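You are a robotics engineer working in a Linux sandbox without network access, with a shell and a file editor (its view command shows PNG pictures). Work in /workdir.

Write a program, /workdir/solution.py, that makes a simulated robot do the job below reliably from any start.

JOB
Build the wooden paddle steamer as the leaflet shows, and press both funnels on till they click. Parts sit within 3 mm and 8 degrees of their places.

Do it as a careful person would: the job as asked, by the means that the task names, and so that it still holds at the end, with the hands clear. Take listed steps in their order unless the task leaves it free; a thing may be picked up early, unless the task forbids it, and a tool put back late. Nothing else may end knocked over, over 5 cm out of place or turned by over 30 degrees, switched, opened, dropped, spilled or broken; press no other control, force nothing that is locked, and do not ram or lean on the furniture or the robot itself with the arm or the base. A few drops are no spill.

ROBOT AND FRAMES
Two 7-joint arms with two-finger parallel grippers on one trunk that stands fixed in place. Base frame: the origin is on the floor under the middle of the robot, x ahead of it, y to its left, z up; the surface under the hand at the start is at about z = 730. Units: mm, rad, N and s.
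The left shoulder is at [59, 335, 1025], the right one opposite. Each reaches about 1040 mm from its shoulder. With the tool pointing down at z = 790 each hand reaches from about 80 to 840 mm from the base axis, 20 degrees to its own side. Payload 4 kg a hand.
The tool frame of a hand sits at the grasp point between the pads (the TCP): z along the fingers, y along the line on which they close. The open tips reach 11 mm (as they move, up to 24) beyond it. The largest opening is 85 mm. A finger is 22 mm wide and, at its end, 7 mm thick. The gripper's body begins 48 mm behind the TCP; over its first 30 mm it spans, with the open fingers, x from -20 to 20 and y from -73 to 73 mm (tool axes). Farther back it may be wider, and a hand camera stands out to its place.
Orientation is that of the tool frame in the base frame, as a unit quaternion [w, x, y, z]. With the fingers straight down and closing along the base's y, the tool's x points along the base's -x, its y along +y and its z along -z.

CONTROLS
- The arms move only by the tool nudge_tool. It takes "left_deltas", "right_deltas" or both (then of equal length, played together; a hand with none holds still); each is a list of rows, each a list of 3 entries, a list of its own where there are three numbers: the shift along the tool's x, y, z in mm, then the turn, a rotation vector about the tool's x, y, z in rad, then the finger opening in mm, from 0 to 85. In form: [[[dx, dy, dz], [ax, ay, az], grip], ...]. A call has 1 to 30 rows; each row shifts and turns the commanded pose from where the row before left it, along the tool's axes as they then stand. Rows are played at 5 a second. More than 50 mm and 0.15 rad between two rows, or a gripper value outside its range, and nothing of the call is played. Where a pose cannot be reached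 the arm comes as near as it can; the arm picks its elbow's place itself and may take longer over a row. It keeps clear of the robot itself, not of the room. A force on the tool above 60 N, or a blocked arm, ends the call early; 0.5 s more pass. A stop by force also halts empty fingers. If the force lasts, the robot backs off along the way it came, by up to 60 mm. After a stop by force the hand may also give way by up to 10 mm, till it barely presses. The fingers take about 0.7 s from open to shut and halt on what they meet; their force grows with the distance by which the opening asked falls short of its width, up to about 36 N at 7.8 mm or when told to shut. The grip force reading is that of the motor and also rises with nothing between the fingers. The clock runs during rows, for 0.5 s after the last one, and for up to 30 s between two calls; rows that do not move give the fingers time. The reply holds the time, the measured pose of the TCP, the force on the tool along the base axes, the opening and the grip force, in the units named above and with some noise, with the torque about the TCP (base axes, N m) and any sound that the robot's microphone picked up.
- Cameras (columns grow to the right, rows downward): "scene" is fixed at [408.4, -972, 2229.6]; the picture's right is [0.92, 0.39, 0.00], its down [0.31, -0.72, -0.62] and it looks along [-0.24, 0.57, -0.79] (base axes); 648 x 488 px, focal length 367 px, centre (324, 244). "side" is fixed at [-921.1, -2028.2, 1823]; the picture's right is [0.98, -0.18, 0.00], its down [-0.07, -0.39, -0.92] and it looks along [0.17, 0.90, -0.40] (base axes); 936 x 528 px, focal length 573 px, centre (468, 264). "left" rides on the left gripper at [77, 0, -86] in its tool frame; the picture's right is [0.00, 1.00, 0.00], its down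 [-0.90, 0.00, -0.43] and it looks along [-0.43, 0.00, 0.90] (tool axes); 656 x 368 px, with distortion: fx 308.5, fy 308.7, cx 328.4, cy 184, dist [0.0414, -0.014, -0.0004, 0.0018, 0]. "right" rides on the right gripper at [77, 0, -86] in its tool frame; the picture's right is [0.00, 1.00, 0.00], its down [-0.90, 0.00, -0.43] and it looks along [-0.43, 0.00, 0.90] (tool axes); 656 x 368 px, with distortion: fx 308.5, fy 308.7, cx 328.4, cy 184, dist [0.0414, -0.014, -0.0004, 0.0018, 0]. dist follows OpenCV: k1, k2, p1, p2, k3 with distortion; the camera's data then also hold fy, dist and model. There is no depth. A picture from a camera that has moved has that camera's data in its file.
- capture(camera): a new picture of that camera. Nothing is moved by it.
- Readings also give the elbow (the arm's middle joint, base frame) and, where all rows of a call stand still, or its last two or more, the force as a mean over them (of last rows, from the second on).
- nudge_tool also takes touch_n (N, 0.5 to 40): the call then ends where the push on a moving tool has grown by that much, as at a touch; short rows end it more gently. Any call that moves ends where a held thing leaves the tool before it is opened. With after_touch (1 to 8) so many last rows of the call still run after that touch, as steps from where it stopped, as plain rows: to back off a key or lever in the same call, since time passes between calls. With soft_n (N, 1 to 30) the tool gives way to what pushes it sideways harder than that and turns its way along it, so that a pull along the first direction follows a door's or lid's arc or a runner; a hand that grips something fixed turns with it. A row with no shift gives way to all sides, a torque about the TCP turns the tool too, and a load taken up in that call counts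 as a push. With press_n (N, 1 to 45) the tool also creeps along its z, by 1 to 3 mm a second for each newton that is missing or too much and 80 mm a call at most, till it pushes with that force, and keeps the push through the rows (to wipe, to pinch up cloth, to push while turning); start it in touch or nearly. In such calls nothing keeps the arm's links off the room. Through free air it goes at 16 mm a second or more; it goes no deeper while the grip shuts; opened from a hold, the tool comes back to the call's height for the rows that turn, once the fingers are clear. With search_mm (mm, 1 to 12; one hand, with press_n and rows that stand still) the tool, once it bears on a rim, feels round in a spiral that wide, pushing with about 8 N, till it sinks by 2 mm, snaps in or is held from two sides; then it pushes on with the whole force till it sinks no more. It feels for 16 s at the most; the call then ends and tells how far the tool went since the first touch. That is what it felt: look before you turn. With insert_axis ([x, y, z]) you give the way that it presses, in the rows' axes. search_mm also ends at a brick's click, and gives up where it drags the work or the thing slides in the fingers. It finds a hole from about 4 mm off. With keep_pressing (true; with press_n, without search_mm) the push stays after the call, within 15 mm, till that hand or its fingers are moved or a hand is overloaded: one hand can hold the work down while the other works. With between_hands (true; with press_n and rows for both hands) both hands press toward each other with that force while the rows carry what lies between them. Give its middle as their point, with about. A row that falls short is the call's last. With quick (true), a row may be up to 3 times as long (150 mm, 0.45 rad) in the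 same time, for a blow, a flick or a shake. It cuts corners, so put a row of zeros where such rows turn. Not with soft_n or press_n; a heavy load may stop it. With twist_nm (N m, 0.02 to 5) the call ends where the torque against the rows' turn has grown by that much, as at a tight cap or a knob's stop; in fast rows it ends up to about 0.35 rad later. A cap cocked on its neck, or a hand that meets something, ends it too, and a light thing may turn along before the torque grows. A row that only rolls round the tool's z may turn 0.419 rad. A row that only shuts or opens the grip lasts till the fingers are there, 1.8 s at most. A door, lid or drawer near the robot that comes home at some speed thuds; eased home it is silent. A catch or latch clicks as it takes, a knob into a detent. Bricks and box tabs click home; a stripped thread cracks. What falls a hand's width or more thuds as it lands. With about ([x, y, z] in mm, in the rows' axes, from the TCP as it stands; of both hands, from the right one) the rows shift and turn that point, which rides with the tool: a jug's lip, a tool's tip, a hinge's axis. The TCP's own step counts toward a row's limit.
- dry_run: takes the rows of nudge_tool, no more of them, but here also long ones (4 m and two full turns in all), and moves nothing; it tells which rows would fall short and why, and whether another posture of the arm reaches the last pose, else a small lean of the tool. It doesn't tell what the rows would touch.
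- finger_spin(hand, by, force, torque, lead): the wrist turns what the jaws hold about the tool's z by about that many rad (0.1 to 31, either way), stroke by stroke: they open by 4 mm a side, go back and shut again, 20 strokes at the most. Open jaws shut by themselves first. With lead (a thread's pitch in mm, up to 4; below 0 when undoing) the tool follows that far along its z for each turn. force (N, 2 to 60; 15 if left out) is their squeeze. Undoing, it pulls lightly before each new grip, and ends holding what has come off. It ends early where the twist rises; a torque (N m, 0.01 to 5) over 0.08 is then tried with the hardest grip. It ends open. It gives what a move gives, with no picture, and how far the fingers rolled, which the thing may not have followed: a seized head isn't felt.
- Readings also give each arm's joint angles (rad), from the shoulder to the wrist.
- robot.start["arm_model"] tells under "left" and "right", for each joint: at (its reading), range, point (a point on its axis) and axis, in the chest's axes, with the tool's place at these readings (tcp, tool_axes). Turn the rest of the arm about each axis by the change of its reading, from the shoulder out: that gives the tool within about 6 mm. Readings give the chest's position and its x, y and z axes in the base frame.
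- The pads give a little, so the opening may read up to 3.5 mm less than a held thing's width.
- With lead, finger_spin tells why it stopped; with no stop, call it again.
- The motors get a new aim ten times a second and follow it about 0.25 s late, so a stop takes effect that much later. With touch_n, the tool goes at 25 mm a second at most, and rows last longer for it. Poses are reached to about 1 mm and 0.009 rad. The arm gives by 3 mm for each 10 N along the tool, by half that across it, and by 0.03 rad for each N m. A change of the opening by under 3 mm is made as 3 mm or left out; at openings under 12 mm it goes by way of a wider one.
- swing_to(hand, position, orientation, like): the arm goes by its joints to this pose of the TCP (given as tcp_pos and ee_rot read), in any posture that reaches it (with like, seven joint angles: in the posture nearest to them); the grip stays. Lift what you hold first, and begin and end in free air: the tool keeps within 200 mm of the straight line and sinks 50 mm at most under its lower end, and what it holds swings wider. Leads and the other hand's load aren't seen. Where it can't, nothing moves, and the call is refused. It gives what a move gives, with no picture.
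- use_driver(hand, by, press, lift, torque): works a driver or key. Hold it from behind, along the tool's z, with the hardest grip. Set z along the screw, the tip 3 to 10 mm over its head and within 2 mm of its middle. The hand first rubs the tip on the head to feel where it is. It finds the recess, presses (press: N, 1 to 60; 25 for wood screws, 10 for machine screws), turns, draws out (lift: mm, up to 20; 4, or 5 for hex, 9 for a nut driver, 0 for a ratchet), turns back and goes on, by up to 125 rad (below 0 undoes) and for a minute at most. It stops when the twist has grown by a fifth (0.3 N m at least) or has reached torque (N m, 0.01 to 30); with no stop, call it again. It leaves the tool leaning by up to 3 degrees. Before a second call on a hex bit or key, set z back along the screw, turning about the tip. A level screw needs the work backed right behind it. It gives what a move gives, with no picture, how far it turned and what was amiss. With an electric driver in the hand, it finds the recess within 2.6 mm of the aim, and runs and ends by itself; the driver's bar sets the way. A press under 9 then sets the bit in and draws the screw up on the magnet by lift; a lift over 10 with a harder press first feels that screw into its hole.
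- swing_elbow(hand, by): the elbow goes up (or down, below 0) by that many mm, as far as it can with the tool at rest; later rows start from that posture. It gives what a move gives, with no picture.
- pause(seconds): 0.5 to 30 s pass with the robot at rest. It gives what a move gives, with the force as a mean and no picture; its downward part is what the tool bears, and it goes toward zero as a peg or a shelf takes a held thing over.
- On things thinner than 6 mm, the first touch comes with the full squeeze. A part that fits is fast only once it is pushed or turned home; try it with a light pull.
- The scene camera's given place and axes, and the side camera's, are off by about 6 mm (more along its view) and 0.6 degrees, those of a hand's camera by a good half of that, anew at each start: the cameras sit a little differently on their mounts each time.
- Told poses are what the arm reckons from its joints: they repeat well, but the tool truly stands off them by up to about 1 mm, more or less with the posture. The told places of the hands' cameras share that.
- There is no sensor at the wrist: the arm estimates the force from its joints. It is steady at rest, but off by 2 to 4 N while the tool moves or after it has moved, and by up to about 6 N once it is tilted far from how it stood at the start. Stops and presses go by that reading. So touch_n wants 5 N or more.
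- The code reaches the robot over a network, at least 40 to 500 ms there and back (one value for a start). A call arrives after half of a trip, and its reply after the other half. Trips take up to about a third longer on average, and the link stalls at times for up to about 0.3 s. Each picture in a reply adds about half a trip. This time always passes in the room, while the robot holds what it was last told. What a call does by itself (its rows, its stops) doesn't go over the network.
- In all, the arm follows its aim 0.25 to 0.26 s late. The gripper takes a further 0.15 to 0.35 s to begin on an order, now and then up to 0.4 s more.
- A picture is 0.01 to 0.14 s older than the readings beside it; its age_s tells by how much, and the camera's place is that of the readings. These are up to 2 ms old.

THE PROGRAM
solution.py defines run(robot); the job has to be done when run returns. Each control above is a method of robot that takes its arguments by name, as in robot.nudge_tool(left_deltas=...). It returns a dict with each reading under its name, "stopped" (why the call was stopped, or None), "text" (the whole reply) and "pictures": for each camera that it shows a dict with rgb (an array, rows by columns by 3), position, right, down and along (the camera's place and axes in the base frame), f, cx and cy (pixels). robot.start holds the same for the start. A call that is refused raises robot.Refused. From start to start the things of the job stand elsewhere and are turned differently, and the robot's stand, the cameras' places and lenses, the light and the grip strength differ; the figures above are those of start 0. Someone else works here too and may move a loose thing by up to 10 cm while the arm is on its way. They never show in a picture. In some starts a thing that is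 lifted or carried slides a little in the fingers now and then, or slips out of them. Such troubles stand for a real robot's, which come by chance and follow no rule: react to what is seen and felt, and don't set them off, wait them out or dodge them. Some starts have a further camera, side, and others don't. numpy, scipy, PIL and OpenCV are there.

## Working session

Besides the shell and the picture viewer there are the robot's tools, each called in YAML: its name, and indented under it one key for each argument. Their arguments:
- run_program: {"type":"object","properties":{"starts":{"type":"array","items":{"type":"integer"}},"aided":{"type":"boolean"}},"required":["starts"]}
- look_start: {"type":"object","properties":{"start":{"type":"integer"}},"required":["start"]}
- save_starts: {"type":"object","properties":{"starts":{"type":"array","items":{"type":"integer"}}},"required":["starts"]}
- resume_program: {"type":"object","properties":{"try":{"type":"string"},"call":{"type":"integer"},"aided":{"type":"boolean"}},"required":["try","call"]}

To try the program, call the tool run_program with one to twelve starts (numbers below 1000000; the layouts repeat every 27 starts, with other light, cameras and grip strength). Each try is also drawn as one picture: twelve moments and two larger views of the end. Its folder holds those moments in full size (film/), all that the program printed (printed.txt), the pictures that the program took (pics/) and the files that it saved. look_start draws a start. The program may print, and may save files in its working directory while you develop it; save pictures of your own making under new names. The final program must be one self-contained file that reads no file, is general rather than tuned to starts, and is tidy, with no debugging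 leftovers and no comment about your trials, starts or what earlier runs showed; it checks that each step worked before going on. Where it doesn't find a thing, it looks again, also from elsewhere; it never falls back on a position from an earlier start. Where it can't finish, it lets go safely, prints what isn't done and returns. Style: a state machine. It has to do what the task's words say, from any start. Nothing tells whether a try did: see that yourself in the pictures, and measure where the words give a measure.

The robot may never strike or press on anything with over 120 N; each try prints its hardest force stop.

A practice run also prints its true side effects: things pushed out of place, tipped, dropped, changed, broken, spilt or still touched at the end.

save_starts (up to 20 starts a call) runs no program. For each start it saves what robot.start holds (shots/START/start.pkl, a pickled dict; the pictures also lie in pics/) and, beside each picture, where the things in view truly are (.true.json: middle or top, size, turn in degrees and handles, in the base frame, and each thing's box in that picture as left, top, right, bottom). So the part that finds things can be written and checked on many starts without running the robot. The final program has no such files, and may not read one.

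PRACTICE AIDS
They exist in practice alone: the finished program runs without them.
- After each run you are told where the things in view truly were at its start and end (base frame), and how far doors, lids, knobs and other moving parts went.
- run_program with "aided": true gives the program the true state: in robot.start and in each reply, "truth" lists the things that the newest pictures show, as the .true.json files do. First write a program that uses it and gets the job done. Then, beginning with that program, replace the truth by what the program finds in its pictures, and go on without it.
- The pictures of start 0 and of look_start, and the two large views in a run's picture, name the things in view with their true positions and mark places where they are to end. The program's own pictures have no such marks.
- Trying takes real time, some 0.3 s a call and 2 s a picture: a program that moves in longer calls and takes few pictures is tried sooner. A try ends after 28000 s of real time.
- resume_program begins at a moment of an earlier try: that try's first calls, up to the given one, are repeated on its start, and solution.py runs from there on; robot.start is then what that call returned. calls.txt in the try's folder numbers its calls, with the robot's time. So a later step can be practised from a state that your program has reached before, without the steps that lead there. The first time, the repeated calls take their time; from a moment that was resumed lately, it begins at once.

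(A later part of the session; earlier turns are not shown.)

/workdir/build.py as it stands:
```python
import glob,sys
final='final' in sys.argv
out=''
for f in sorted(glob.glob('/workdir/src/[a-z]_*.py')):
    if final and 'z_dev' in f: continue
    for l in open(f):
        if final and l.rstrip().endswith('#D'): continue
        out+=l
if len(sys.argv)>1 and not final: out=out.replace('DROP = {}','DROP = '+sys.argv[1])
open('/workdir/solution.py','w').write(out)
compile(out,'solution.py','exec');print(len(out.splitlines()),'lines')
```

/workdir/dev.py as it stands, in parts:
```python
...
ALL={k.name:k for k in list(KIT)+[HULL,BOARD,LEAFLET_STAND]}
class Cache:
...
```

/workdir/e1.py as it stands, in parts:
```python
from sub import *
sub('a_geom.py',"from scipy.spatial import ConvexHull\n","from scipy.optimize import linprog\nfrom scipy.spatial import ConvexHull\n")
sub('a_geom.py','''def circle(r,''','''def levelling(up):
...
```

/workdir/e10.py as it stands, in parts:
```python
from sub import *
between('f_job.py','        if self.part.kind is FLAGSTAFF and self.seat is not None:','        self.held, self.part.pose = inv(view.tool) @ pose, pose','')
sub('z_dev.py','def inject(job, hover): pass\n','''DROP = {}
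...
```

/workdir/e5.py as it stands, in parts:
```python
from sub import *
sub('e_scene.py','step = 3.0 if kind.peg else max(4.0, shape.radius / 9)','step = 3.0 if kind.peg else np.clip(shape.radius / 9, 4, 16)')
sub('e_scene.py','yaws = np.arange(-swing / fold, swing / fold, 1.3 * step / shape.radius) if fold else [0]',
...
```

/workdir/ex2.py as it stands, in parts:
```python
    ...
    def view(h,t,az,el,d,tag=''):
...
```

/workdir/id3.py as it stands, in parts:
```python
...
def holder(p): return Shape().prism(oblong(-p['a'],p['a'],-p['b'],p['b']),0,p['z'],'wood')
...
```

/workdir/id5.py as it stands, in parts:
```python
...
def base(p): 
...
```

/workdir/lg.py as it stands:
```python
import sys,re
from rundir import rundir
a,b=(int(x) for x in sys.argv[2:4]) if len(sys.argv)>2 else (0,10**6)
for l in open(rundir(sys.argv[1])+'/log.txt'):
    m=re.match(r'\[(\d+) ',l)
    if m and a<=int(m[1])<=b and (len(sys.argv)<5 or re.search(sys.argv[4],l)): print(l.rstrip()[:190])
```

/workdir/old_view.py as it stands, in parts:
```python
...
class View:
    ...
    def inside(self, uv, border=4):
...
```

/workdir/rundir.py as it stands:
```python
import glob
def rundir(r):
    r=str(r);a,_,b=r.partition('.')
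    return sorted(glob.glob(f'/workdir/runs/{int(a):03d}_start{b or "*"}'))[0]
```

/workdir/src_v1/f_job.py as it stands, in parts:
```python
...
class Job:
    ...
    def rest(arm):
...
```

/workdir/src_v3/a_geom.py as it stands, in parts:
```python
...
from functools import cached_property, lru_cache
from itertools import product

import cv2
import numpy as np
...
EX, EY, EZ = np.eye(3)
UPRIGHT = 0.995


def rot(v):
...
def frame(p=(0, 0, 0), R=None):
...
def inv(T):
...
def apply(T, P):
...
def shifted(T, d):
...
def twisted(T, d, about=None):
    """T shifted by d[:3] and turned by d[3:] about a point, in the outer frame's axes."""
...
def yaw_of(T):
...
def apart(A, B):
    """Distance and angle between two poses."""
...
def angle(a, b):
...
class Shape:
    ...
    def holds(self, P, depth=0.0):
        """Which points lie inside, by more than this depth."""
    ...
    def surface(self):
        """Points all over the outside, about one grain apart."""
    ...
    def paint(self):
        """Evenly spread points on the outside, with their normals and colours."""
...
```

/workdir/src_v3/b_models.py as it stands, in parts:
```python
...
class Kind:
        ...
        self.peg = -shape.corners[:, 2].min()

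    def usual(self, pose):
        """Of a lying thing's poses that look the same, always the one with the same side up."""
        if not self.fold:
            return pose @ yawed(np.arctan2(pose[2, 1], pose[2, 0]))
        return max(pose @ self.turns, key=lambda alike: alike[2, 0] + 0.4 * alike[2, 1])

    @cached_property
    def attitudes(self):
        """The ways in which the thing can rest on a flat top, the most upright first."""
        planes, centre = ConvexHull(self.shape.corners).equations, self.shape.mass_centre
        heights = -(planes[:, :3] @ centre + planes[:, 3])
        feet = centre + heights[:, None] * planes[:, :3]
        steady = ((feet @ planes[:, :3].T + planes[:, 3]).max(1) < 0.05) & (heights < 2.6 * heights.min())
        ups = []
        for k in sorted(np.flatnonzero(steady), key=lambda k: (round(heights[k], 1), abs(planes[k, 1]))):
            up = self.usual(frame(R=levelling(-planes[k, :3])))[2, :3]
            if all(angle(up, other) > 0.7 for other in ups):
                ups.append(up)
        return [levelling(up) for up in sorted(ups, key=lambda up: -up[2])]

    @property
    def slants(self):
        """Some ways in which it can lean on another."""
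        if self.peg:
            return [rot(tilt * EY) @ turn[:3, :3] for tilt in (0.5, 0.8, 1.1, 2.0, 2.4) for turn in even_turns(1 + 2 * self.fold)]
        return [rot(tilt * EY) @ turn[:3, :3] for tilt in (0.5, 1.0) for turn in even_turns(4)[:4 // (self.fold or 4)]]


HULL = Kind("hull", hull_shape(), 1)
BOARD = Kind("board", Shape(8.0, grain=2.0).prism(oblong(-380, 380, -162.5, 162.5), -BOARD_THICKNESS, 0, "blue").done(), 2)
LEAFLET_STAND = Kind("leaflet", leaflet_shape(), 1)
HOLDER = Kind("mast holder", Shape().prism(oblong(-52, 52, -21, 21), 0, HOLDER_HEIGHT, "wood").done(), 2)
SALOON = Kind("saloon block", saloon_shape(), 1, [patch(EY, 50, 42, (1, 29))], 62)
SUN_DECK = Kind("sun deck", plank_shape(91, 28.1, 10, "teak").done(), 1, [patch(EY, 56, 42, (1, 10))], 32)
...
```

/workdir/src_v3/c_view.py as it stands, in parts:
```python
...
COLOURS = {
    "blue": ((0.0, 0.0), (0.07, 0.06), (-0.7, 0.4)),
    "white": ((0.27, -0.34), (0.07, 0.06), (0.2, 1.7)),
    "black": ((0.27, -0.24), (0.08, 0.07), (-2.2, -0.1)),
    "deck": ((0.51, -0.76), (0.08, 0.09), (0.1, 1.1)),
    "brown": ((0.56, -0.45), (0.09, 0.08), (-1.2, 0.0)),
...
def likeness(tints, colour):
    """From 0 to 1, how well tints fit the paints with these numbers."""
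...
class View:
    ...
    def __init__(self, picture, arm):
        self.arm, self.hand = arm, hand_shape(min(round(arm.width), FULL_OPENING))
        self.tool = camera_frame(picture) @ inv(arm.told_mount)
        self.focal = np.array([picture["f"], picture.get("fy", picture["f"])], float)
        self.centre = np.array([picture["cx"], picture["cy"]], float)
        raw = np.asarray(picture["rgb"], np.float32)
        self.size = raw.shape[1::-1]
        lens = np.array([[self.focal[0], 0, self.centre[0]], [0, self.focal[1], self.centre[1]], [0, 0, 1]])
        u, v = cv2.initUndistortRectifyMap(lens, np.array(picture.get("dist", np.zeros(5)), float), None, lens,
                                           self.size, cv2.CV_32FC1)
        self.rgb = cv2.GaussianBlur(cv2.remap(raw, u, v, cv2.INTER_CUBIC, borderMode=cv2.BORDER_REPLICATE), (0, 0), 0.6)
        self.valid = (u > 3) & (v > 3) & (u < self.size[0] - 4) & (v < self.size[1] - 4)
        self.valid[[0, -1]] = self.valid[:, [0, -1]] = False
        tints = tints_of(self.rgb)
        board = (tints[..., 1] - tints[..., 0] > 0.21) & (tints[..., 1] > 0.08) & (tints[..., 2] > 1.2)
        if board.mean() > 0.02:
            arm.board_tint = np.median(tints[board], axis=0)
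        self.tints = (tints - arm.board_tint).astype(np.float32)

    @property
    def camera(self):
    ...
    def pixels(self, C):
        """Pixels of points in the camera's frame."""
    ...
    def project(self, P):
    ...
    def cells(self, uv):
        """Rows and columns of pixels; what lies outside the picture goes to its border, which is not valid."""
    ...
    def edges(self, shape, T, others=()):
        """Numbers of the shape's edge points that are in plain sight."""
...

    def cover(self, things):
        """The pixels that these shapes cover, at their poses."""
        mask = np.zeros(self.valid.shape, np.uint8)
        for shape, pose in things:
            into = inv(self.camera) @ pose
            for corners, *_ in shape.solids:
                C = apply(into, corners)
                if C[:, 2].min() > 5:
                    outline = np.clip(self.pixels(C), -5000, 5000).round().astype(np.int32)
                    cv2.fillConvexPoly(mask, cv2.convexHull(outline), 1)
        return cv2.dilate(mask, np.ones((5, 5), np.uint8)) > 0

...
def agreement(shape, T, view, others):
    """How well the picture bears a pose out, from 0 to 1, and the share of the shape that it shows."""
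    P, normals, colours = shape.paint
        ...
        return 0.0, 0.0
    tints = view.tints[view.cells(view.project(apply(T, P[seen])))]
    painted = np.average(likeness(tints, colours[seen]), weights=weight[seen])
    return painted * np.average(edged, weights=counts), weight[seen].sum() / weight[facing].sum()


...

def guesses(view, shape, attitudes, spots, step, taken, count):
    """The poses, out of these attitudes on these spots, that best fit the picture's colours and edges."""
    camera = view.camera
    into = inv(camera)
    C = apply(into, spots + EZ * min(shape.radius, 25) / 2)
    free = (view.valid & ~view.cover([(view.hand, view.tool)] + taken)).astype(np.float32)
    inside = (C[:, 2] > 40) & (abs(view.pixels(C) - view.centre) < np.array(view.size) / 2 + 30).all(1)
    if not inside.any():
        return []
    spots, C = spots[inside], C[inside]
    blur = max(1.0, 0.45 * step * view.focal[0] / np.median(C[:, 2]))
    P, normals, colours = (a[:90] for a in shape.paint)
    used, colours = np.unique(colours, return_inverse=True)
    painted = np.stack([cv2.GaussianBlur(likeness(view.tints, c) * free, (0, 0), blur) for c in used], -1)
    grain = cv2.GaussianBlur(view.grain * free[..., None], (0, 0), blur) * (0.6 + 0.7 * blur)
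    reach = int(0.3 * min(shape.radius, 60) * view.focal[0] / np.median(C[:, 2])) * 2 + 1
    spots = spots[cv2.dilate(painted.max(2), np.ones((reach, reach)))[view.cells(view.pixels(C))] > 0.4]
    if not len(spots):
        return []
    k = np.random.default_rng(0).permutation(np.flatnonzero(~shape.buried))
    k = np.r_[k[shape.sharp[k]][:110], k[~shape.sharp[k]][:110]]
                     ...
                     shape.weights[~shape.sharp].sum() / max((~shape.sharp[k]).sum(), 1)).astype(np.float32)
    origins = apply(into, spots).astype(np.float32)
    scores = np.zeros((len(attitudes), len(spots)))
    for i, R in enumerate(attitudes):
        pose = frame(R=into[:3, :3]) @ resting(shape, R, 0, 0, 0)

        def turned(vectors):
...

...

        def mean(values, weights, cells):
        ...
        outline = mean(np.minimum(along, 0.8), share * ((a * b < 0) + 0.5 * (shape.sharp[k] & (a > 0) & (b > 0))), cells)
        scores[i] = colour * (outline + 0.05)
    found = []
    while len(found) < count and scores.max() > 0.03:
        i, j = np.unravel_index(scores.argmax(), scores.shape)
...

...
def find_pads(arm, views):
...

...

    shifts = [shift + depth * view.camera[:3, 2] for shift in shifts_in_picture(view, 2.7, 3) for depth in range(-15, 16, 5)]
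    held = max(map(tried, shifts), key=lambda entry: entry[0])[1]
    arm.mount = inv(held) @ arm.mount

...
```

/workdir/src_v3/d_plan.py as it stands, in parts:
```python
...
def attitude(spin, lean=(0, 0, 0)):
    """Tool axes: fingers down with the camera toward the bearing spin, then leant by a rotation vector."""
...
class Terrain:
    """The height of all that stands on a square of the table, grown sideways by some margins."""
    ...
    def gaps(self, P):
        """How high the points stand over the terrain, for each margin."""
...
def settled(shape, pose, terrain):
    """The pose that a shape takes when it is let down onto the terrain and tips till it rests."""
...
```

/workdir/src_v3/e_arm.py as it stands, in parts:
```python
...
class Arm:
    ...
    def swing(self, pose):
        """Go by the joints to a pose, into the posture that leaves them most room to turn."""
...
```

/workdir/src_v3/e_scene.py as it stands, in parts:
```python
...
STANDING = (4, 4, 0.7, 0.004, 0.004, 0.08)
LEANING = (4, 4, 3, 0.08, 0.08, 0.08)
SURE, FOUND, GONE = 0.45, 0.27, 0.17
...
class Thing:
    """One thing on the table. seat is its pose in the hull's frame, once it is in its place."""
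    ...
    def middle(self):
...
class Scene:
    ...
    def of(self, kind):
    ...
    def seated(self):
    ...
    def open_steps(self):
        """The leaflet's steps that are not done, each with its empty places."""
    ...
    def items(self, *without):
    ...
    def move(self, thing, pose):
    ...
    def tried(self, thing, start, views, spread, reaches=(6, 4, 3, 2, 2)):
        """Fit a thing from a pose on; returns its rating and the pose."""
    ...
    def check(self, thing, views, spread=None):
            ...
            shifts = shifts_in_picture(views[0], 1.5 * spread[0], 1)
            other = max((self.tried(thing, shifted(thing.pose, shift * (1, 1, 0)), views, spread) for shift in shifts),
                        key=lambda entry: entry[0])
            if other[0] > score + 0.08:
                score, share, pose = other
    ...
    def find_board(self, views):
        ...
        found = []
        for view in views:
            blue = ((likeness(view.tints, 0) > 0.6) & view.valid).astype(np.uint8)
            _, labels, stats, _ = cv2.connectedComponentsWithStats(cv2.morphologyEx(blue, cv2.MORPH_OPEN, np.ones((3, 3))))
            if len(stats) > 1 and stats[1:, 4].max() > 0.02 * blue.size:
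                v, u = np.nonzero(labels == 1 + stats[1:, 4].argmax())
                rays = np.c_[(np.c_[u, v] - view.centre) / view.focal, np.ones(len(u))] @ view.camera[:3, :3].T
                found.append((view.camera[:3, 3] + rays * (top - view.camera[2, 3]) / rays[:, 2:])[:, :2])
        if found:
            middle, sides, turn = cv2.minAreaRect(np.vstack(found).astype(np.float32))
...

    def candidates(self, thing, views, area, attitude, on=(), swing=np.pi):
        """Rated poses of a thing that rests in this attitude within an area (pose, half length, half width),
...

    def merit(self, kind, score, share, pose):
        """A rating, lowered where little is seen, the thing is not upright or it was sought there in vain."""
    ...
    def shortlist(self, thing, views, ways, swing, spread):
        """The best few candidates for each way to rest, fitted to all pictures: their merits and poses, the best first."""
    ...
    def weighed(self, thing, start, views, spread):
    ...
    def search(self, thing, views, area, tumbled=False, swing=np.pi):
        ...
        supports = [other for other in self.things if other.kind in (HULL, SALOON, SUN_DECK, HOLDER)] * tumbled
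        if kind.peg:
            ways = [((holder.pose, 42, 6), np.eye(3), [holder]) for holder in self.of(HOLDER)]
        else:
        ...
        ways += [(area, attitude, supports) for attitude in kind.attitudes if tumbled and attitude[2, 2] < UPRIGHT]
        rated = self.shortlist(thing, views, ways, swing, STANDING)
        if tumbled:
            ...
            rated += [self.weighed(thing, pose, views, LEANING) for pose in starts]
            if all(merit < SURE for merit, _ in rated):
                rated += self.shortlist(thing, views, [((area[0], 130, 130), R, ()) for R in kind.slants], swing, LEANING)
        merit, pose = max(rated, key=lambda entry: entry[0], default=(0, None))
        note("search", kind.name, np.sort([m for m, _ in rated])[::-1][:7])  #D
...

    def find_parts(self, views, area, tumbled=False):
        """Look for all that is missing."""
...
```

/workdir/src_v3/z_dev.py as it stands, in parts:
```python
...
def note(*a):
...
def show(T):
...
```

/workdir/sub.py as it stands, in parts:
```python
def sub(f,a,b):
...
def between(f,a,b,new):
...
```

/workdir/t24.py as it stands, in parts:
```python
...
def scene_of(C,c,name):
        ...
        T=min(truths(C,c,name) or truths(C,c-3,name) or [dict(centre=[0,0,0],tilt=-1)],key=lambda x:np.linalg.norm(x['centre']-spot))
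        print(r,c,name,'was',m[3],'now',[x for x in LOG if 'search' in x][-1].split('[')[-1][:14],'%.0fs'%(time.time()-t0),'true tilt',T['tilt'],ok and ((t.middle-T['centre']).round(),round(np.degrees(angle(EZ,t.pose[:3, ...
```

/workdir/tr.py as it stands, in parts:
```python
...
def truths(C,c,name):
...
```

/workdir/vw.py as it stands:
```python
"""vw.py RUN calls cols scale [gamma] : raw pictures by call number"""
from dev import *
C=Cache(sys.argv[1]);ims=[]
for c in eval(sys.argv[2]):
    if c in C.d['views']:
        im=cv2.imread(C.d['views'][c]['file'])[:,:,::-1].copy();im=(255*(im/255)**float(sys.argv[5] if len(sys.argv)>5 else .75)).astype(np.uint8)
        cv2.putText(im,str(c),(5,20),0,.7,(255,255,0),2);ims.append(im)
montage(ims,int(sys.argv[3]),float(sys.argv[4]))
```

```bash
cd /workdir && cat sub.py && cat > ed.py <<'E'
from sub import *
sub('src/c_view.py','''        self.tints = (tints - arm.board_tint).astype(np.float32)
''','''        self.tints = (tints - arm.board_tint).astype(np.float32)
        self.novelty = np.ones(self.valid.shape, np.float32)
''')
sub('src/c_view.py','''    @cached_property
    def grain(self):''','''    def discount(self, things):
        """Let the pixels count less that show just what these shapes would show there."""
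        paints = np.full(self.valid.shape, -1, np.int16)
        for shape, pose in sorted(things, key=lambda thing: thing[1][2, 3]):
            into = inv(self.camera) @ pose
            for corners, normal, colour in shape.faces:
                C = apply(into, corners)
                if C[:, 2].min() > 5 and C[0] @ into[:3, :3] @ normal < 0:
                    cv2.fillConvexPoly(paints, self.outline(C), list(COLOURS).index(colour))
        self.novelty = (1 - 0.5 * (paints >= 0) * likeness(self.tints, paints)).astype(np.float32)

    @cached_property
    def grain(self):''')
sub('src/c_view.py','''                    outline = np.clip(self.pixels(C), -5000, 5000).round().astype(np.int32)
                    cv2.fillConvexPoly(mask, cv2.convexHull(outline), 1)
''','''                    cv2.fillConvexPoly(mask, self.outline(C), 1)
''')
sub('src/c_view.py','''    def cover(self, things):''','''    def outline(self, C):
        return cv2.convexHull(np.clip(self.pixels(C), -5000, 5000).round().astype(np.int32))

    def cover(self, things):''')
sub('src/c_view.py','''    tints = view.tints[view.cells(view.project(apply(T, P[seen])))]
    painted = np.average(likeness(tints, colours[seen]), weights=weight[seen])
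''','''    cells = view.cells(view.project(apply(T, P[seen])))
    painted = np.average(likeness(view.tints[cells], colours[seen]) * view.novelty[cells], weights=weight[seen])
''')
sub('src/c_view.py','likeness(view.tints, c) * free, (0, 0), blur)','likeness(view.tints, c) * view.novelty * free, (0, 0), blur)')
between('src/b_models.py','''        """Some ways in which it can lean on another."""''','''

HULL = Kind''','''        """Ways in which it can lean on another, evenly spread."""
        return [rot(tilt * EY) @ rot(turn * EZ) for tilt in np.arange(0.35, 3, 0.35)
                for turn in (np.arange(0, 2 * np.pi / self.fold, (2.1 if self.peg else 0.4) / np.sin(tilt)) if self.fold else [0])]
''')
E
python ed.py; grep -n "def slants" -A8 src/b_models.py
```

```text
def sub(f,a,b):
    s=open('/workdir/src/'+f).read();assert s.count(a)==1,(s.count(a),a);open('/workdir/src/'+f,'w').write(s.replace(a,b))
def between(f,a,b,new):
    s=open('/workdir/src/'+f).read();i=s.index(a);j=s.index(b,i) if b else len(s);open('/workdir/src/'+f,'w').write(s[:i]+new+s[j:])
204:    def slants(self):
205-        """Some ways in which it can lean on another."""
206-        if self.peg:
207-            return [rot(tilt * EY) @ turn[:3, :3] for tilt in (0.5, 0.8, 1.1, 2.0, 2.4) for turn in even_turns(1 + 2 * self.fold)]
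208-        return [rot(tilt * EY) @ turn[:3, :3] for tilt in (0.5, 1.0) for turn in even_turns(4)[:4 // (self.fold or 4)]]
209-
210-
211-HULL = Kind("hull", hull_shape(), 1)
212-BOARD = Kind("board", Shape(8.0, grain=2.0).prism(oblong(-380, 380, -162.5, 162.5), -BOARD_THICKNESS, 0, "blue").done(), 2)Traceback (most recent call last):
  File "/workdir/ed.py", line 2, in <module>
    sub('src/c_view.py','''        self.tints = (tints - arm.board_tint).astype(np.float32)
    ~~~^^^^^^^^^^^^^^^^^^^^^^^^^^^^^^^^^^^^^^^^^^^^^^^^^^^^^^^^^^^^^^^^^^^^^^^^^^^^^^^^^^^^
    ''','''        self.tints = (tints - arm.board_tint).astype(np.float32)
    ^^^^^^^^^^^^^^^^^^^^^^^^^^^^^^^^^^^^^^^^^^^^^^^^^^^^^^^^^^^^^^^^^^^^^^^
            self.novelty = np.ones(self.valid.shape, np.float32)
            ^^^^^^^^^^^^^^^^^^^^^^^^^^^^^^^^^^^^^^^^^^^^^^^^^^^^
    ''')
    ^^^^
  File "/workdir/sub.py", line 2, in sub
    s=open('/workdir/src/'+f).read();assert s.count(a)==1,(s.count(a),a);open('/workdir/src/'+f,'w').write(s.replace(a,b))
      ~~~~^^^^^^^^^^^^^^^^^^^
FileNotFoundError: [Errno 2] No such file or directory: '/workdir/src/src/c_view.py'
```

```bash
cd /workdir && sed -i "s#'src/#'#" ed.py && cat >> ed.py <<'E'
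between('e_scene.py','    def candidates(','    def merit(','''    def candidates(self, thing, views, area, attitudes, on, swing):
        """Rated poses of a thing that rests in one of these attitudes within an area (pose, half length, half width),
        on the table, the board or the things named by on, turned from the area's axes by no more than swing."""
        kind, shape, (middle, *halves) = thing.kind, thing.kind.shape, area
        leaning, uprightness = attitudes is kind.slants, attitudes[0][2, 2]
        step = 3.0 if kind.peg else np.clip(shape.radius / 9, 4, 16)
        x, y = np.meshgrid(*(np.arange(-half, half + 0.1, step) for half in halves))
        grid = apply(middle, np.c_[x.ravel(), y.ravel(), np.zeros(x.size)])
        floors = [Terrain([base.item for base in (self.board, *bases)], middle[:3, 3], np.hypot(*halves) + 10, 3.0, (0,))
                  for bases in [on] + [[], [self.hull]] * leaning]
        spots = np.unique(np.vstack([grid - floor.gaps(grid) * EZ for floor in floors]).round(1), axis=0)
        spots[:, 2] -= kind.peg * (uprightness > UPRIGHT)
        fold = kind.fold if abs(uprightness) > UPRIGHT else 1
        count = 2 * int(np.ceil(swing * shape.radius / ((2.0 if leaning else 1.3) * step * max(fold, 1))))
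        yaws = np.linspace(-swing / fold, swing / fold, count, endpoint=False) if fold else [0]
        turns = [rot(EZ * (yaw_of(middle) + yaw)) @ attitude for yaw, attitude in product(yaws, attitudes)]
        taken = self.items(thing, self.board, *on, *self.seated() * (thing is self.hull))
        spread = (step, step, 4, 0.15, 0.15, 0.15) if leaning else (step, step, 1.0, 0.004, 0.004, step / shape.radius)
        for view in views:
            poses = guesses(view, shape, turns, spots, step, taken, 8 if leaning else 4)
            if poses and fold == 1 and swing == np.pi:
                poses.append(twisted(poses[0], np.r_[0, 0, 0, np.pi * EZ], apply(poses[0], shape.middle)))
            for pose in poses:
                reach = max(4, 1.2 * step * view.focal[0] / np.linalg.norm(apply(pose, shape.middle) - view.camera[:3, 3]))
                reaches = np.maximum(reach * np.array([1, 0.7, 0.4, 0.25, 0, 0]), 2)
                yield self.tried(thing, pose, [view], spread, reaches)

''')
between('e_scene.py','''        if kind.peg:
            ways = [((holder''','''        rated = self.shortlist(thing, views, ways, swing, STANDING)''','''        for view in views:
            view.discount([support.item for support in supports if support.kind is not HOLDER])
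        if kind.peg:
            ways = [((holder.pose, 42, 6), [np.eye(3)], [holder]) for holder in self.of(HOLDER)]
        else:
            ways = [(area, [np.eye(3)], supports)]
        ways += [(area, [attitude], supports) for attitude in kind.attitudes if tumbled and attitude[2, 2] < UPRIGHT]
''')
sub('e_scene.py','''            if all(merit < SURE for merit, _ in rated):
                rated += self.shortlist(thing, views, [((area[0], 130, 130), R, ()) for R in kind.slants], swing, LEANING)
''','''            places = []
            for _, pose in sorted(rated, key=lambda entry: -entry[0]):
                place = apply(pose, kind.shape.middle)
                if len(places) < 3 and all(merit < SURE for merit, _ in rated) and all(np.hypot(*(place - other)[:2]) > 30 for other in places):
                    places.append(place)
                    rated += self.shortlist(thing, views, [((frame(place), 27, 27), kind.slants, supports)], swing, LEANING)
''')
sub('b_models.py','''    @property
    def slants''','''    @cached_property
    def slants''')
E
python ed.py && python build.py && (timeout 570 python t24.py "paddle|mast" 23.4 23.1 > o1.txt 2>&1 & timeout 570 python t24.py "paddle|mast" 21.2 21.21 21.23 > o2.txt 2>&1; wait; cat o1.txt o2.txt)
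```

```text
2128 lines
23.4 291 paddle box was 0.33 now 0.32 0.27 0.27 96s true tilt 26 (array([ -8.,  11., -35.]), 81)
23.4 399 paddle box was 0.28 now 0.51 0.22 0.21 64s true tilt 72 (array([-1.,  0., -1.]), 73)
23.1 285 paddle box was 0.61 now 0.61 0.51 0.51 20s true tilt 90 (array([0., 0., 0.]), 90)
23.1 333 paddle box was 0.6 now 0.6  0.51 0.51 16s true tilt 90 (array([ 1., -0., -0.]), 90)
21.2 280 paddle box was 0.58 now 0.58 0.5  0.49 20s true tilt 0 (array([ 2., -0., -1.]), 0)
21.2 323 paddle box was 0.47 now 0.46 0.27 0.26 15s true tilt 111 (array([ 1., -0., -0.]), 110)
21.2 435 mast was 0.67 now 0.67 0.56 0.56 77s true tilt 89 (array([ 1., -0., -0.]), 89)
21.2 478 mast was 0.65 now 0.66 0.56 0.56 72s true tilt 89 (array([ 1., -0., -0.]), 89)
21.23 312 mast was 0.18 now 0.46 0.18 0.16 72s true tilt 57 (array([-0., -0.,  1.]), 57)
21.23 647 mast was 0.53 now 0.54 0.45 0.45 62s true tilt 89 (array([-1., -1., -1.]), 89)
```

```bash
cd /workdir && cat dev.py | head -60; cat > t26.py <<'E'
from t24 import *
C=Cache('23.4');c=291;name='paddle box'
sc=scene_of(C,c,name);views=[C.view(k) for k in sorted(C.d['views']) if c-8<=k<=c];t=Thing(ALL[name])
print(truths(C,c,name))
sup=[o for o in sc.things if o.kind in (HULL,SALOON,SUN_DECK,HOLDER)]
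for v in views: v.discount([s.item for s in sup if s.kind is not HOLDER])
T=[x for x in truths(C,c,name) if x['tilt']>5][0]
t0=time.time()
L=list(sc.candidates(t,views,(frame(T['centre']),27,27),t.kind.slants,sup,np.pi));print(time.time()-t0,len(t.kind.slants))
for s,sh,p in L: print(round(s,2),round(sh,2),(apply(p,t.kind.shape.middle)-T['centre']).round(),round(np.degrees(angle(EZ,p[:3,2]))),round(np.degrees(yaw_of(p))), round(sc.weighed(t,p,views,LEANING)[0],2))
E
python t26.py
```

```text
import glob,pickle,json,sys,time
for _f in sorted(glob.glob('/workdir/src/[a-z]_*.py')): exec(compile(open(_f).read(),_f,'exec'))
from show import montage
from rundir import rundir
VERBOSE.append(1)
np.set_printoptions(suppress=True,linewidth=170,precision=2)
MOUNT = frame((77, 0, -86), rot(-EY * 0.445) @ np.array([[0, -1, 0], [1, 0, 0], [0, 0, 1.0]]))
class FakeArm:
    def __init__(s,name): s.name=name;s.width=85;s.told_mount=MOUNT.copy();s.mount=MOUNT.copy();s.board_tint=np.array([-.22,.25,2.1])
KINDS={'steamer hull':HULL,'saloon block':SALOON,'sun deck':SUN_DECK,'wheelhouse':WHEELHOUSE,'paddle box':PADDLE_BOX,'lifeboat':LIFEBOAT,'capstan':CAPSTAN,'mast':MAST,'flagstaff':FLAGSTAFF,'steamer funnel':FUNNEL,'mast holder':HOLDER,'steamer project board':BOARD}
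def truth(n):
    out=[]
    for cam in('scene','side','left','right'):
        try: L=json.load(open(f'/workdir/shots/{n}/pics/000_{cam}.true.json'))['things']
        except FileNotFoundError: continue
        for t in L:
            if t['name'] not in KINDS: continue
            k=KINDS[t['name']];c=np.array(t['centre']);a=np.radians(t['yaw'])
            T=planar(c[0],c[1],761 if k in(MAST,FLAGSTAFF) else 739,a)
            if k is FLAGSTAFF: T=T@frame((8.4,0,0))
            if not any(k is k2 and apart(T,T2)[0]<3 for k2,T2 in out): out.append((k,T))
    return out
def overlay(v,items,sc=2,others=None):
    im=cv2.resize(np.clip(v.rgb,0,255).astype(np.uint8),None,fx=sc,fy=sc,interpolation=cv2.INTER_CUBIC)
    for sh,T in items:
        k=v.edges(sh,T,[o for o in (items if others is None else others) if o[1] is not T])
        for q in v.project(apply(T,sh.points[k])): cv2.circle(im,tuple(np.round(((q+.5)*sc-.5)*8).astype(int)),7,(255,0,255),-1,cv2.LINE_AA,3)
    return im
def run_views(run):
    arms={h:FakeArm(h) for h in('left','right')};V=[]
    for p in pickle.load(open(f'/workdir/runs/{run}/mypics.pkl','rb')):
        a=arms[p['cam']];a.width=p.get('w',85);V.append(View(p,a))
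    return V,arms
def shot_views(n):
    s=pickle.load(open(f'/workdir/shots/{n}/start.pkl','rb'))
    return [View(s['pictures'][h],FakeArm(h)) for h in('left','right')],s
def fake_arms():
    A=[FakeArm('left'),FakeArm('right')]
    for a,g in zip(A,(1,-1)): a.shoulder=np.array([60,330*g,1025.])
    return A
def layout(n):
    H=[T for k,T in truth(n) if k is HULL][0];H0=[T for k,T in truth(0) if k is HULL][0]
    return [(k,H@inv(H0)@T) for k,T in truth(0)]+[(LEAFLET_STAND,H@frame((0,231.7,-9)))],H
ALL={k.name:k for k in list(KIT)+[HULL,BOARD,LEAFLET_STAND]}
class Cache:
    def __init__(s,run):
        s.v={}
        if run==12: s.d=pickle.load(open(f'/workdir/cache{run}.pkl','rb'));return
        d=rundir(run);s.d=pickle.load(open(d+'/kept.pkl','rb'));s.log=pickle.load(open(d+'/rec.pkl','rb'))
        F=[f for f in sorted(glob.glob(d+'/pics/*.png'),key=lambda f:int(f.split('/')[-1].split('_')[0])) if '/000' not in f]
        for i,(n,a,r) in enumerate(s.log):
            for c,p in r['pictures'].items():
                if i:
                    f=F.pop(0)
                    if i in s.d['views']: s.d['views'][i].update(p=p,file=f)
        first=min([c for c in s.d['fits'] if any(f[0]=='saloon block' for f in s.d['fits'][c])]+[10**6])
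        for c,v in s.d['views'].items():
            later=[w for e,w in s.d['views'].items() if e>first and w['arm']==v['arm']]
            if later: v['mount']=later[0]['mount']
    def view(s,c):
[{'name': 'paddle box', 'centre': [626.0, 154.0, 813.0], 'size': [76.0, 22.0, 38.0], 'yaw': 177.0, 'tilt': 26, 'foot_top_z': [791.0, 835.0]}, {'name': 'paddle box', 'centre': [593.0, -252.0, 758.0], 'size': [76.0, 22.0, 38.0], 'yaw': -96.0, 'tilt': 0, 'foot_top_z': [739.0, 777.0]}]
22.299845695495605 48
0.48 1.0 [-3.  2.  3.] 25 -1 0.33
0.3 0.98 [  2. -15. -33.] 79 90 0.16
0.34 0.93 [-23.  -3. -40.] 98 48 0.15
0.32 1.0 [  0. -17. -34.] 76 73 0.17
0.34 1.0 [ 6. 14. 18.] 85 84 0.13
0.08 0.72 [-29. -26. -40.] 103 -72 0.03
0.21 1.0 [-17.   6.  20.] 82 29 0.1
0.22 1.0 [-21.  -0. -36.] 81 45 0.12
0.33 1.0 [-1.  1.  7.] 19 176 0.12
0.62 0.84 [ 23.  -5. -37.] 39 -176 0.16
0.45 1.0 [-8. -2. 21.] 86 13 0.15
0.47 0.7 [ -4.   2. -33.] 80 -58 0.19
0.7 0.82 [ 25.  -7. -50.] 136 -179 0.17
0.46 0.99 [-24.   3.  12.] 81 -59 0.15
0.37 1.0 [-0.  1. 15.] 37 -172 0.14
0.68 0.77 [ 25.  -7. -50.] 136 0 0.16
0.78 0.68 [  1.  -5. -44.] 121 -3 0.28
0.24 0.62 [ 21.  -7. -37.] 40 4 0.08
0.67 0.92 [ -8.  11. -34.] 80 54 0.32
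0.56 1.0 [-5. -4. 13.] 40 -17 0.24
0.59 1.0 [ 18.  11. -32.] 79 59 0.27
0.56 0.89 [-23.  15. -39.] 103 114 0.33
0.33 1.0 [-10.  -3.  16.] 74 -54 0.2
0.28 0.63 [-17.  12. -38.] 41 -18 0.17
0.55 1.0 [ 15.  10. -31.] 61 29 0.23
0.19 1.0 [27.  7. 18.] 63 87 0.07
0.03 0.57 [ -7.  12. -34.] 79 -129 0.04
```

```bash
cd /workdir && cat > ed.py <<'E'
from sub import *
sub('c_view.py','''def guesses(view, shape, attitudes, spots, step, taken, count):
    """The poses, out of these attitudes on these spots, that best fit the picture's colours and edges."""
    camera = view.camera
    into = inv(camera)
''','''def rough_scores(view, shape, attitudes, spots, step, taken):
    """How well each of these attitudes on each of these spots fits the picture's colours and edges."""
    into, scores = inv(view.camera), np.zeros((len(attitudes), len(spots)), np.float32)
''')
sub('c_view.py','''    inside = (C[:, 2] > 40) & (abs(view.pixels(C) - view.centre) < np.array(view.size) / 2 + 30).all(1)
    if not inside.any():
        return []
    spots, C = spots[inside], C[inside]
''','''    inside = np.flatnonzero((C[:, 2] > 40) & (abs(view.pixels(C) - view.centre) < np.array(view.size) / 2 + 30).all(1))
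    if not len(inside):
        return scores
    C = C[inside]
''')
sub('c_view.py','''    spots = spots[cv2.dilate(painted.max(2), np.ones((reach, reach)))[view.cells(view.pixels(C))] > 0.4]
    if not len(spots):
        return []
''','''    inside = inside[cv2.dilate(painted.max(2), np.ones((reach, reach)))[view.cells(view.pixels(C))] > 0.4]
''')
sub('c_view.py','''    origins = apply(into, spots).astype(np.float32)
    scores = np.zeros((len(attitudes), len(spots)))
''','''    origins = apply(into, spots[inside]).astype(np.float32)
''')
sub('c_view.py','''        scores[i] = colour * (outline + 0.05)
    found = []
''','''        scores[i, inside] = colour * (outline + 0.05)
    return scores


def guesses(views, shape, attitudes, spots, step, taken, count):
    """The poses, out of these attitudes on these spots, that best fit the pictures."""
    scores, found = sum(rough_scores(view, shape, attitudes, spots, step, taken) for view in views), []
''')
sub('e_scene.py','''        for view in views:
            poses = guesses(view, shape, turns, spots, step, taken, 8 if leaning else 4)
''','''        for group in [views] if leaning else [[view] for view in views]:
            poses = guesses(group, shape, turns, spots, step, taken, 16 if leaning else 4)
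''')
sub('e_scene.py','''                reach = max(4, 1.2 * step * view.focal[0] / np.linalg.norm(apply(pose, shape.middle) - view.camera[:3, 3]))
                reaches = np.maximum(reach * np.array([1, 0.7, 0.4, 0.25, 0, 0]), 2)
                yield self.tried(thing, pose, [view], spread, reaches)
''','''                scale = group[0].focal[0] / np.linalg.norm(apply(pose, shape.middle) - group[0].camera[:3, 3])
                reaches = np.maximum(max(4, 1.2 * step * scale) * np.array([1, 0.7, 0.4, 0.25, 0, 0]), 2)
                yield self.tried(thing, pose, group, spread, reaches)
''')
E
python ed.py; python t26.py
```

```text
[{'name': 'paddle box', 'centre': [626.0, 154.0, 813.0], 'size': [76.0, 22.0, 38.0], 'yaw': 177.0, 'tilt': 26, 'foot_top_z': [791.0, 835.0]}, {'name': 'paddle box', 'centre': [593.0, -252.0, 758.0], 'size': [76.0, 22.0, 38.0], 'yaw': -96.0, 'tilt': 0, 'foot_top_z': [739.0, 777.0]}]
22.207382440567017 48
0.42 1.0 [ 2. -2.  1.] 18 -3 0.34
0.32 0.84 [ 17.  -7. -35.] 78 8 0.22
0.28 0.87 [ -2.   9. -35.] 59 17 0.22
0.31 1.0 [-3. -2.  3.] 31 -6 0.34
0.22 0.78 [ 17.  -8. -41.] 101 6 0.18
0.17 0.75 [-15. -14. -36.] 60 -70 0.13
0.3 0.9 [-25.  15. -38.] 105 122 0.3
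0.19 1.0 [-3.  2.  5.] 20 -169 0.17
0.23 0.8 [ 16.  -9. -38.] 36 178 0.16
0.29 0.22 [  1.  17. -56.] 166 -179 0.07
0.13 1.0 [-26.  -2.  19.] 63 -41 0.11
0.11 1.0 [26. -2.  3.] 140 175 0.09
0.24 0.96 [-27.  12. -33.] 59 -37 0.22
0.3 0.24 [ -8. -12. -51.] 139 9 0.1
0.2 1.0 [-2. -6. 17.] 41 -19 0.2
0.15 1.0 [ 27.  18. -35.] 57 85 0.13
0.11 1.0 [ 2. -3.  3.] 17 176 0.11
```

```bash
cd /workdir && cat >> t26.py <<'E'
for s,sh,p in [L[0],L[1],L[3],L[6]]:
    best=(s,sh,p);t0=time.time()
    for it in range(3):
        for d in np.vstack([np.diag([3,3,3,.12,.12,.12])*g for g in(1,-1)]):
            best=max(best,sc.tried(t,twisted(best[2],d,apply(best[2],t.kind.shape.middle)),views,LEANING,(3,2,2,2)),key=lambda e:e[0])
        s,sh,p=best;print(it,round(s,2),round(sh,2),(apply(p,t.kind.shape.middle)-T['centre']).round(),round(np.degrees(angle(EZ,p[:3,2]))),round(np.degrees(yaw_of(p))),round(time.time()-t0,1),HULL.shape.holds(apply(inv(sc.hull.pose)@p,t.kind.shape.surface[::10]),3).mean())
E
python t26.py | tail -12
```

```text
0 0.67 1.0 [-0.  0. -2.] 24 -3 0.6 0.0
1 0.7 1.0 [-0.  0. -2.] 26 -3 1.3 0.0
2 0.7 1.0 [-0.  0. -2.] 26 -3 1.9 0.0
0 0.33 0.82 [ 16.  -7. -34.] 80 9 0.5 0.1986062717770035
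1 0.33 0.82 [ 16.  -7. -34.] 80 9 1.0 0.1986062717770035
2 0.33 0.82 [ 16.  -7. -34.] 80 9 1.5 0.1986062717770035
0 0.68 1.0 [-0.  0. -2.] 26 -3 0.6 0.0
1 0.7 1.0 [-0.  0. -2.] 26 -3 1.2 0.0
2 0.7 1.0 [-0.  0. -2.] 26 -3 1.8 0.0
0 0.48 0.96 [-23.  10. -36.] 103 134 0.4 0.46689895470383275
1 0.5 0.96 [-23.  10. -36.] 103 138 0.8 0.47038327526132406
2 0.5 0.96 [-23.  10. -36.] 103 138 1.3 0.47038327526132406
```

```bash
cd /workdir && cat > ed.py <<'E'
from sub import *
between('e_scene.py','    def merit(','    def find_parts(','''    def merit(self, thing, score, share, pose):
        """A rating, lowered where little is seen, the thing is not upright, lies within another
        or was sought there in vain."""
        kind, points = thing.kind, thing.kind.shape.paint[0][:100]
        doubts = sum(ghost.kind is kind and np.linalg.norm(ghost.middle - apply(pose, kind.shape.middle)) < 8
                     and angle(ghost.pose[:3, 2], pose[:3, 2]) < 0.3 for ghost in self.ghosts)
        within = sum(shape.holds(apply(inv(T) @ pose, points[points[:, 2] >= 0]), 3).mean() for shape, T in self.items(thing))
        return score * min(1, share / 0.7) * 0.75 ** (doubts + 10 * within) * (1 if pose[2, 2] > UPRIGHT else 0.88)

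    def shortlist(self, thing, views, ways, swing):
        """The best few candidates for each way to rest."""
        for way in ways:
            best = []
            for *_, pose in sorted(self.candidates(thing, views, *way, swing), key=lambda entry: -self.merit(thing, *entry)):
                if len(best) < 4 and not any(np.less(apart(pose, other), (5, 0.15)).all() for other in best):
                    best.append(pose)
            yield from best

    def weighed(self, thing, start, views):
        """The merit and the pose of a thing that rests flat, fitted to all pictures."""
        score, share, pose = self.tried(thing, start, views, STANDING)
        return self.merit(thing, score, share, pose), pose

    def leant(self, thing, start, views):
        """The same for a thing that may lean anyhow, fitted again from poses round the best one."""
        best = self.tried(thing, start, views, LEANING, (8, 6, 4, 3, 2, 2))
        for sign, step in product((1, -1, 1, -1) * int(best[0] > GONE), np.diag((3, 3, 3, 0.12, 0.12, 0.12))):
            start = twisted(best[2], sign * step, apply(best[2], thing.kind.shape.middle))
            best = max(best, self.tried(thing, start, views, LEANING, (3, 2, 2, 2)), key=rating)
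        return 0.85 * self.merit(thing, *best), best[2]

    def leanings(self, thing, views, rated, supports):
        """More rated poses: where a part may have tipped onto another, hang on its pins or lean near the rated ones."""
        kind, places = thing.kind, []
        ground = Terrain(self.items(), self.hull.middle, 700, 2.0, (0,))
        starts = [start for _, pose in rated[:4] for start in (pose, settled(kind.shape, pose, ground))]
        starts += [shifted(self.hull.pose @ seat, EZ * z) for step in self.open_steps()[:1] for other, seat in step
                   if other is kind for z in np.arange(0, kind.depth + 4, 5)]
        found = [self.leant(thing, pose, views) for pose in starts]
        for place in [apply(pose, kind.shape.middle) for _, pose in rated]:
            if len(places) == 3 or max(map(rating, rated + found)) > SURE:
                break
            if all(np.hypot(*(place - other)[:2]) > 30 for other in places):
                places.append(place)
                ways = [((frame(place), 27, 27), kind.slants, supports)]
                found += [self.leant(thing, pose, views) for pose in self.shortlist(thing, views, ways, np.pi)]
        return found

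    def search(self, thing, views, area, tumbled=False, swing=np.pi):
        """Look for a thing within an area; if tumbled, it may also lie or lean anyhow. Returns whether it was found."""
        kind = thing.kind
        supports = [other for other in self.things if other.kind in (HULL, SALOON, SUN_DECK, HOLDER)] * tumbled
        for view in views:
            view.discount([support.item for support in supports if support.kind is not HOLDER])
        if kind.peg:
            ways = [((holder.pose, 42, 6), [np.eye(3)], [holder]) for holder in self.of(HOLDER)]
        else:
            ways = [(area, [np.eye(3)], supports)]
        ways += [(area, [attitude], supports) for attitude in kind.attitudes if tumbled and attitude[2, 2] < UPRIGHT]
        rated = [self.weighed(thing, pose, views) for pose in self.shortlist(thing, views, ways, swing)]
        if tumbled:
            rated += self.leanings(thing, views, sorted(rated, key=rating, reverse=True), supports)
        merit, pose = max(rated, key=rating, default=(0, None))
        note("search", kind.name, np.sort([m for m, _ in rated])[::-1][:7])  #D
        if merit < FOUND:
            return False
        note("   found", show(pose), "up", pose[2, :3])  #D
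        thing.spread = LEANING if tumbled else STANDING
        self.move(thing, pose)
        return True

''')
sub('e_scene.py','''            other = max((self.tried(thing, shifted(thing.pose, shift * (1, 1, 0)), views, spread) for shift in shifts),
                        key=lambda entry: entry[0])
''','''            other = max((self.tried(thing, shifted(thing.pose, shift * (1, 1, 0)), views, spread) for shift in shifts), key=rating)
''')
sub('a_geom.py','''from itertools import product
''','''from itertools import product
from operator import itemgetter
''')
sub('a_geom.py','''UPRIGHT = 0.995
''','''UPRIGHT = 0.995
rating = itemgetter(0)
''')
sub('c_view.py','key=lambda entry: entry[0]','key=rating')
sub('f_job.py','key=lambda entry: entry[0]','key=rating')
E
python ed.py && python build.py && sed -i "s/\[-1\]\[:14\]/[-1][:34]/" t24.py && (nohup python t24.py "." 23.4 23.1 23.5 22.1 17.0 17.1 > o1.txt 2>&1 & nohup python t24.py "." 21.2 21.21 21.23 22.3 17.2 17.3 > o2.txt 2>&1 & sleep 560; cat o1.txt o2.txt)
```

```text
2146 lines
23.4 52 saloon block was 0.53 now 0.53 0.45 0.45 0.4  0.35 0.35 0.34 24s true tilt 90 (array([-0., -0., -1.]), 90)
23.4 150 sun deck was 0.69 now 0.69 0.63 0.59 0.59 0.53 0.53 0.44 15s true tilt 180 (array([-0.,  0., -2.]), 0)
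23.4 246 wheelhouse was 0.85 now 0.84 0.72 0.72 0.72 0.72 0.72 0.72 14s true tilt 0 (array([-0.,  0., -1.]), 0)
23.4 291 paddle box was 0.33 now 0.5  0.5  0.27 0.23 0.2  0.18 0.17 23s true tilt 26 (array([-0., -0., -3.]), 25)
23.4 399 paddle box was 0.28 now 0.52 0.52 0.39 0.25 0.24 0.24 0.22 90s true tilt 72 (array([-1., -0., -2.]), 73)
23.1 70 saloon block was 0.89 now 0.89 0.76 0.76 0.75 0.64 0.64 0.52 26s true tilt 0 (array([ 1., -0.,  0.]), 0)
23.1 149 funnel was 0.62 now 0.62 0.54 0.53 0.53 0.53 0.53 0.53 18s true tilt 0 (array([ 0.,  0., -1.]), 0)
23.1 242 wheelhouse was 0.81 now 0.81 0.71 0.71 0.7  0.69 0.69 0.69 15s true tilt 0 (array([ 1.,  0., -1.]), 0)
23.1 285 paddle box was 0.61 now 0.61 0.54 0.52 0.31 0.28 0.27 0.23 36s true tilt 90 (array([0., 0., 0.]), 90)
23.1 333 paddle box was 0.6 now 0.6  0.51 0.51 0.38 0.37 0.34 0.33 29s true tilt 90 (array([ 1., -0., -0.]), 90)
23.1 416 capstan was 0.65 now 0.65 0.57 0.56 0.55 0.55 0.47 0.41 9s true tilt 0 (array([ 0.,  0., -1.]), 0)
23.1 506 flagstaff was 0.55 now 0.55 0.49 0.49 0.49 0.49 0.46 0.39 216s true tilt 90 (array([ 1., -0., -0.]), 90)
23.5 54 saloon block was 0.94 now 0.94 0.8  0.8  0.78 0.67 0.67 0.56 27s true tilt 0 (array([-0., -0., -0.]), 0)
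23.5 142 funnel was 0.6 now 0.6  0.52 0.52 0.52 0.51 0.17 0.13 15s true tilt 0 (array([-0., -0., -1.]), 0)
21.2 60 saloon block was 0.96 now 0.96 0.82 0.82 0.79 0.68 0.68 0.59 23s true tilt 0 (array([ 1., -1., -0.]), 0)
21.2 82 saloon block was 0.94 now 0.94 0.8  0.8  0.77 0.66 0.66 0.57 21s true tilt 0 (array([ 1., -1.,  0.]), 0)
21.2 125 sun deck was 0.67 now 0.67 0.61 0.58 0.58 0.52 0.52 0.39 18s true tilt 0 (array([ 1., -1., -0.]), 0)
21.2 235 wheelhouse was 0.72 now 0.73 0.7  0.66 0.66 0.66 0.66 0.66 18s true tilt 0 (array([ 1.,  0., -0.]), 0)
21.2 280 paddle box was 0.58 now 0.58 0.5  0.49 0.49 0.49 0.29 0.29 23s true tilt 0 (array([ 2., -0., -1.]), 0)
21.2 323 paddle box was 0.47 now 0.47 0.47 0.31 0.29 0.29 0.28 0.27 22s true tilt 111 (array([ 1., -1., -0.]), 110)
21.2 392 lifeboat was 0.67 now 0.67 0.57 0.57 0.51 0.44 0.44 0.24 12s true tilt 0 (array([ 1., -0., -0.]), 0)
21.2 435 mast was 0.67 now 0.67 0.57 0.57 0.34 0.31 0.3  0.29 82s true tilt 89 (array([ 1., -0., -0.]), 89)
21.2 478 mast was 0.65 now 0.66 0.57 0.57 0.23 0.21 0.21 0.19 80s true tilt 89 (array([ 1., -0., -0.]), 89)
21.21 79 sun deck was 0.73 now 0.73 0.67 0.63 0.63 0.57 0.57 0.43 18s true tilt 0 (array([ 1., -0., -0.]), 0)
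21.21 158 funnel was 0.68 now 0.69 0.6  0.59 0.59 0.59 0.59 0.59 14s true tilt 0 (array([-0.,  0., -1.]), 0)
21.21 264 capstan was 0.69 now 0.69 0.58 0.58 0.58 0.57 0.47 0.46 11s true tilt 0 (array([ 1., -0., -0.]), 0)
```

```bash
cd /workdir && python lg.py 23.4 126 171 "check sun|held" | cut -c1-120; python vw.py 23.4 "[132,135,156,159]" 2 1.0
```

```text
[133 350s]    check sun deck 0.92 1.0 (-0.6 -1.0 -0.2|-0.0 0.0 0.1)
[136 355s]    check sun deck 0.88 0.86 (-0.1 -0.1 -0.2|0.0 0.0 0.0)
[155 392s]    check sun deck 0.9 0.99 (0.1 0.2 0.1|-0.0 -0.0 -0.1)
[158 398s]    check sun deck 0.57 0.82 (0.1 0.1 -0.2|0.0 0.0 -0.0)
[162 405s] held 0.74 (-0.2 0.0 0.3|-0.0 0.0 0.1) 0.75 (-0.1 0.0 0.5|-0.0 0.1 0.1)
[164 407s] held 0.83 (-0.3 0.0 0.3|-0.0 0.1 0.1) 0.83 (-0.4 0.0 0.4|-0.0 0.2 0.1)
[167 415s] held 0.37 (-0.1 0.1 0.6|-0.0 -0.1 0.0) 0.38 (-0.4 -0.0 1.3|-0.0 0.2 0.1)
[171 420s]    check sun deck 0.36 0.97 (0.1 0.2 -0.7|0.0 -0.0 -0.0)Traceback (most recent call last):
  File "/workdir/vw.py", line 8, in <module>
    montage(ims,int(sys.argv[3]),float(sys.argv[4]))
    ~~~~~~~^^^^^^^^^^^^^^^^^^^^^^^^^^^^^^^^^^^^^^^^^
  File "/workdir/show.py", line 8, in montage
    H=max(i.shape[0] for i in L);W=max(i.shape[1] for i in L)
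ValueError: max() iterable argument is empty
```

```bash
cd /workdir && python vw.py 23.4 "[133,136,155,158]" 2 1.0
```

```text
(no output)
```

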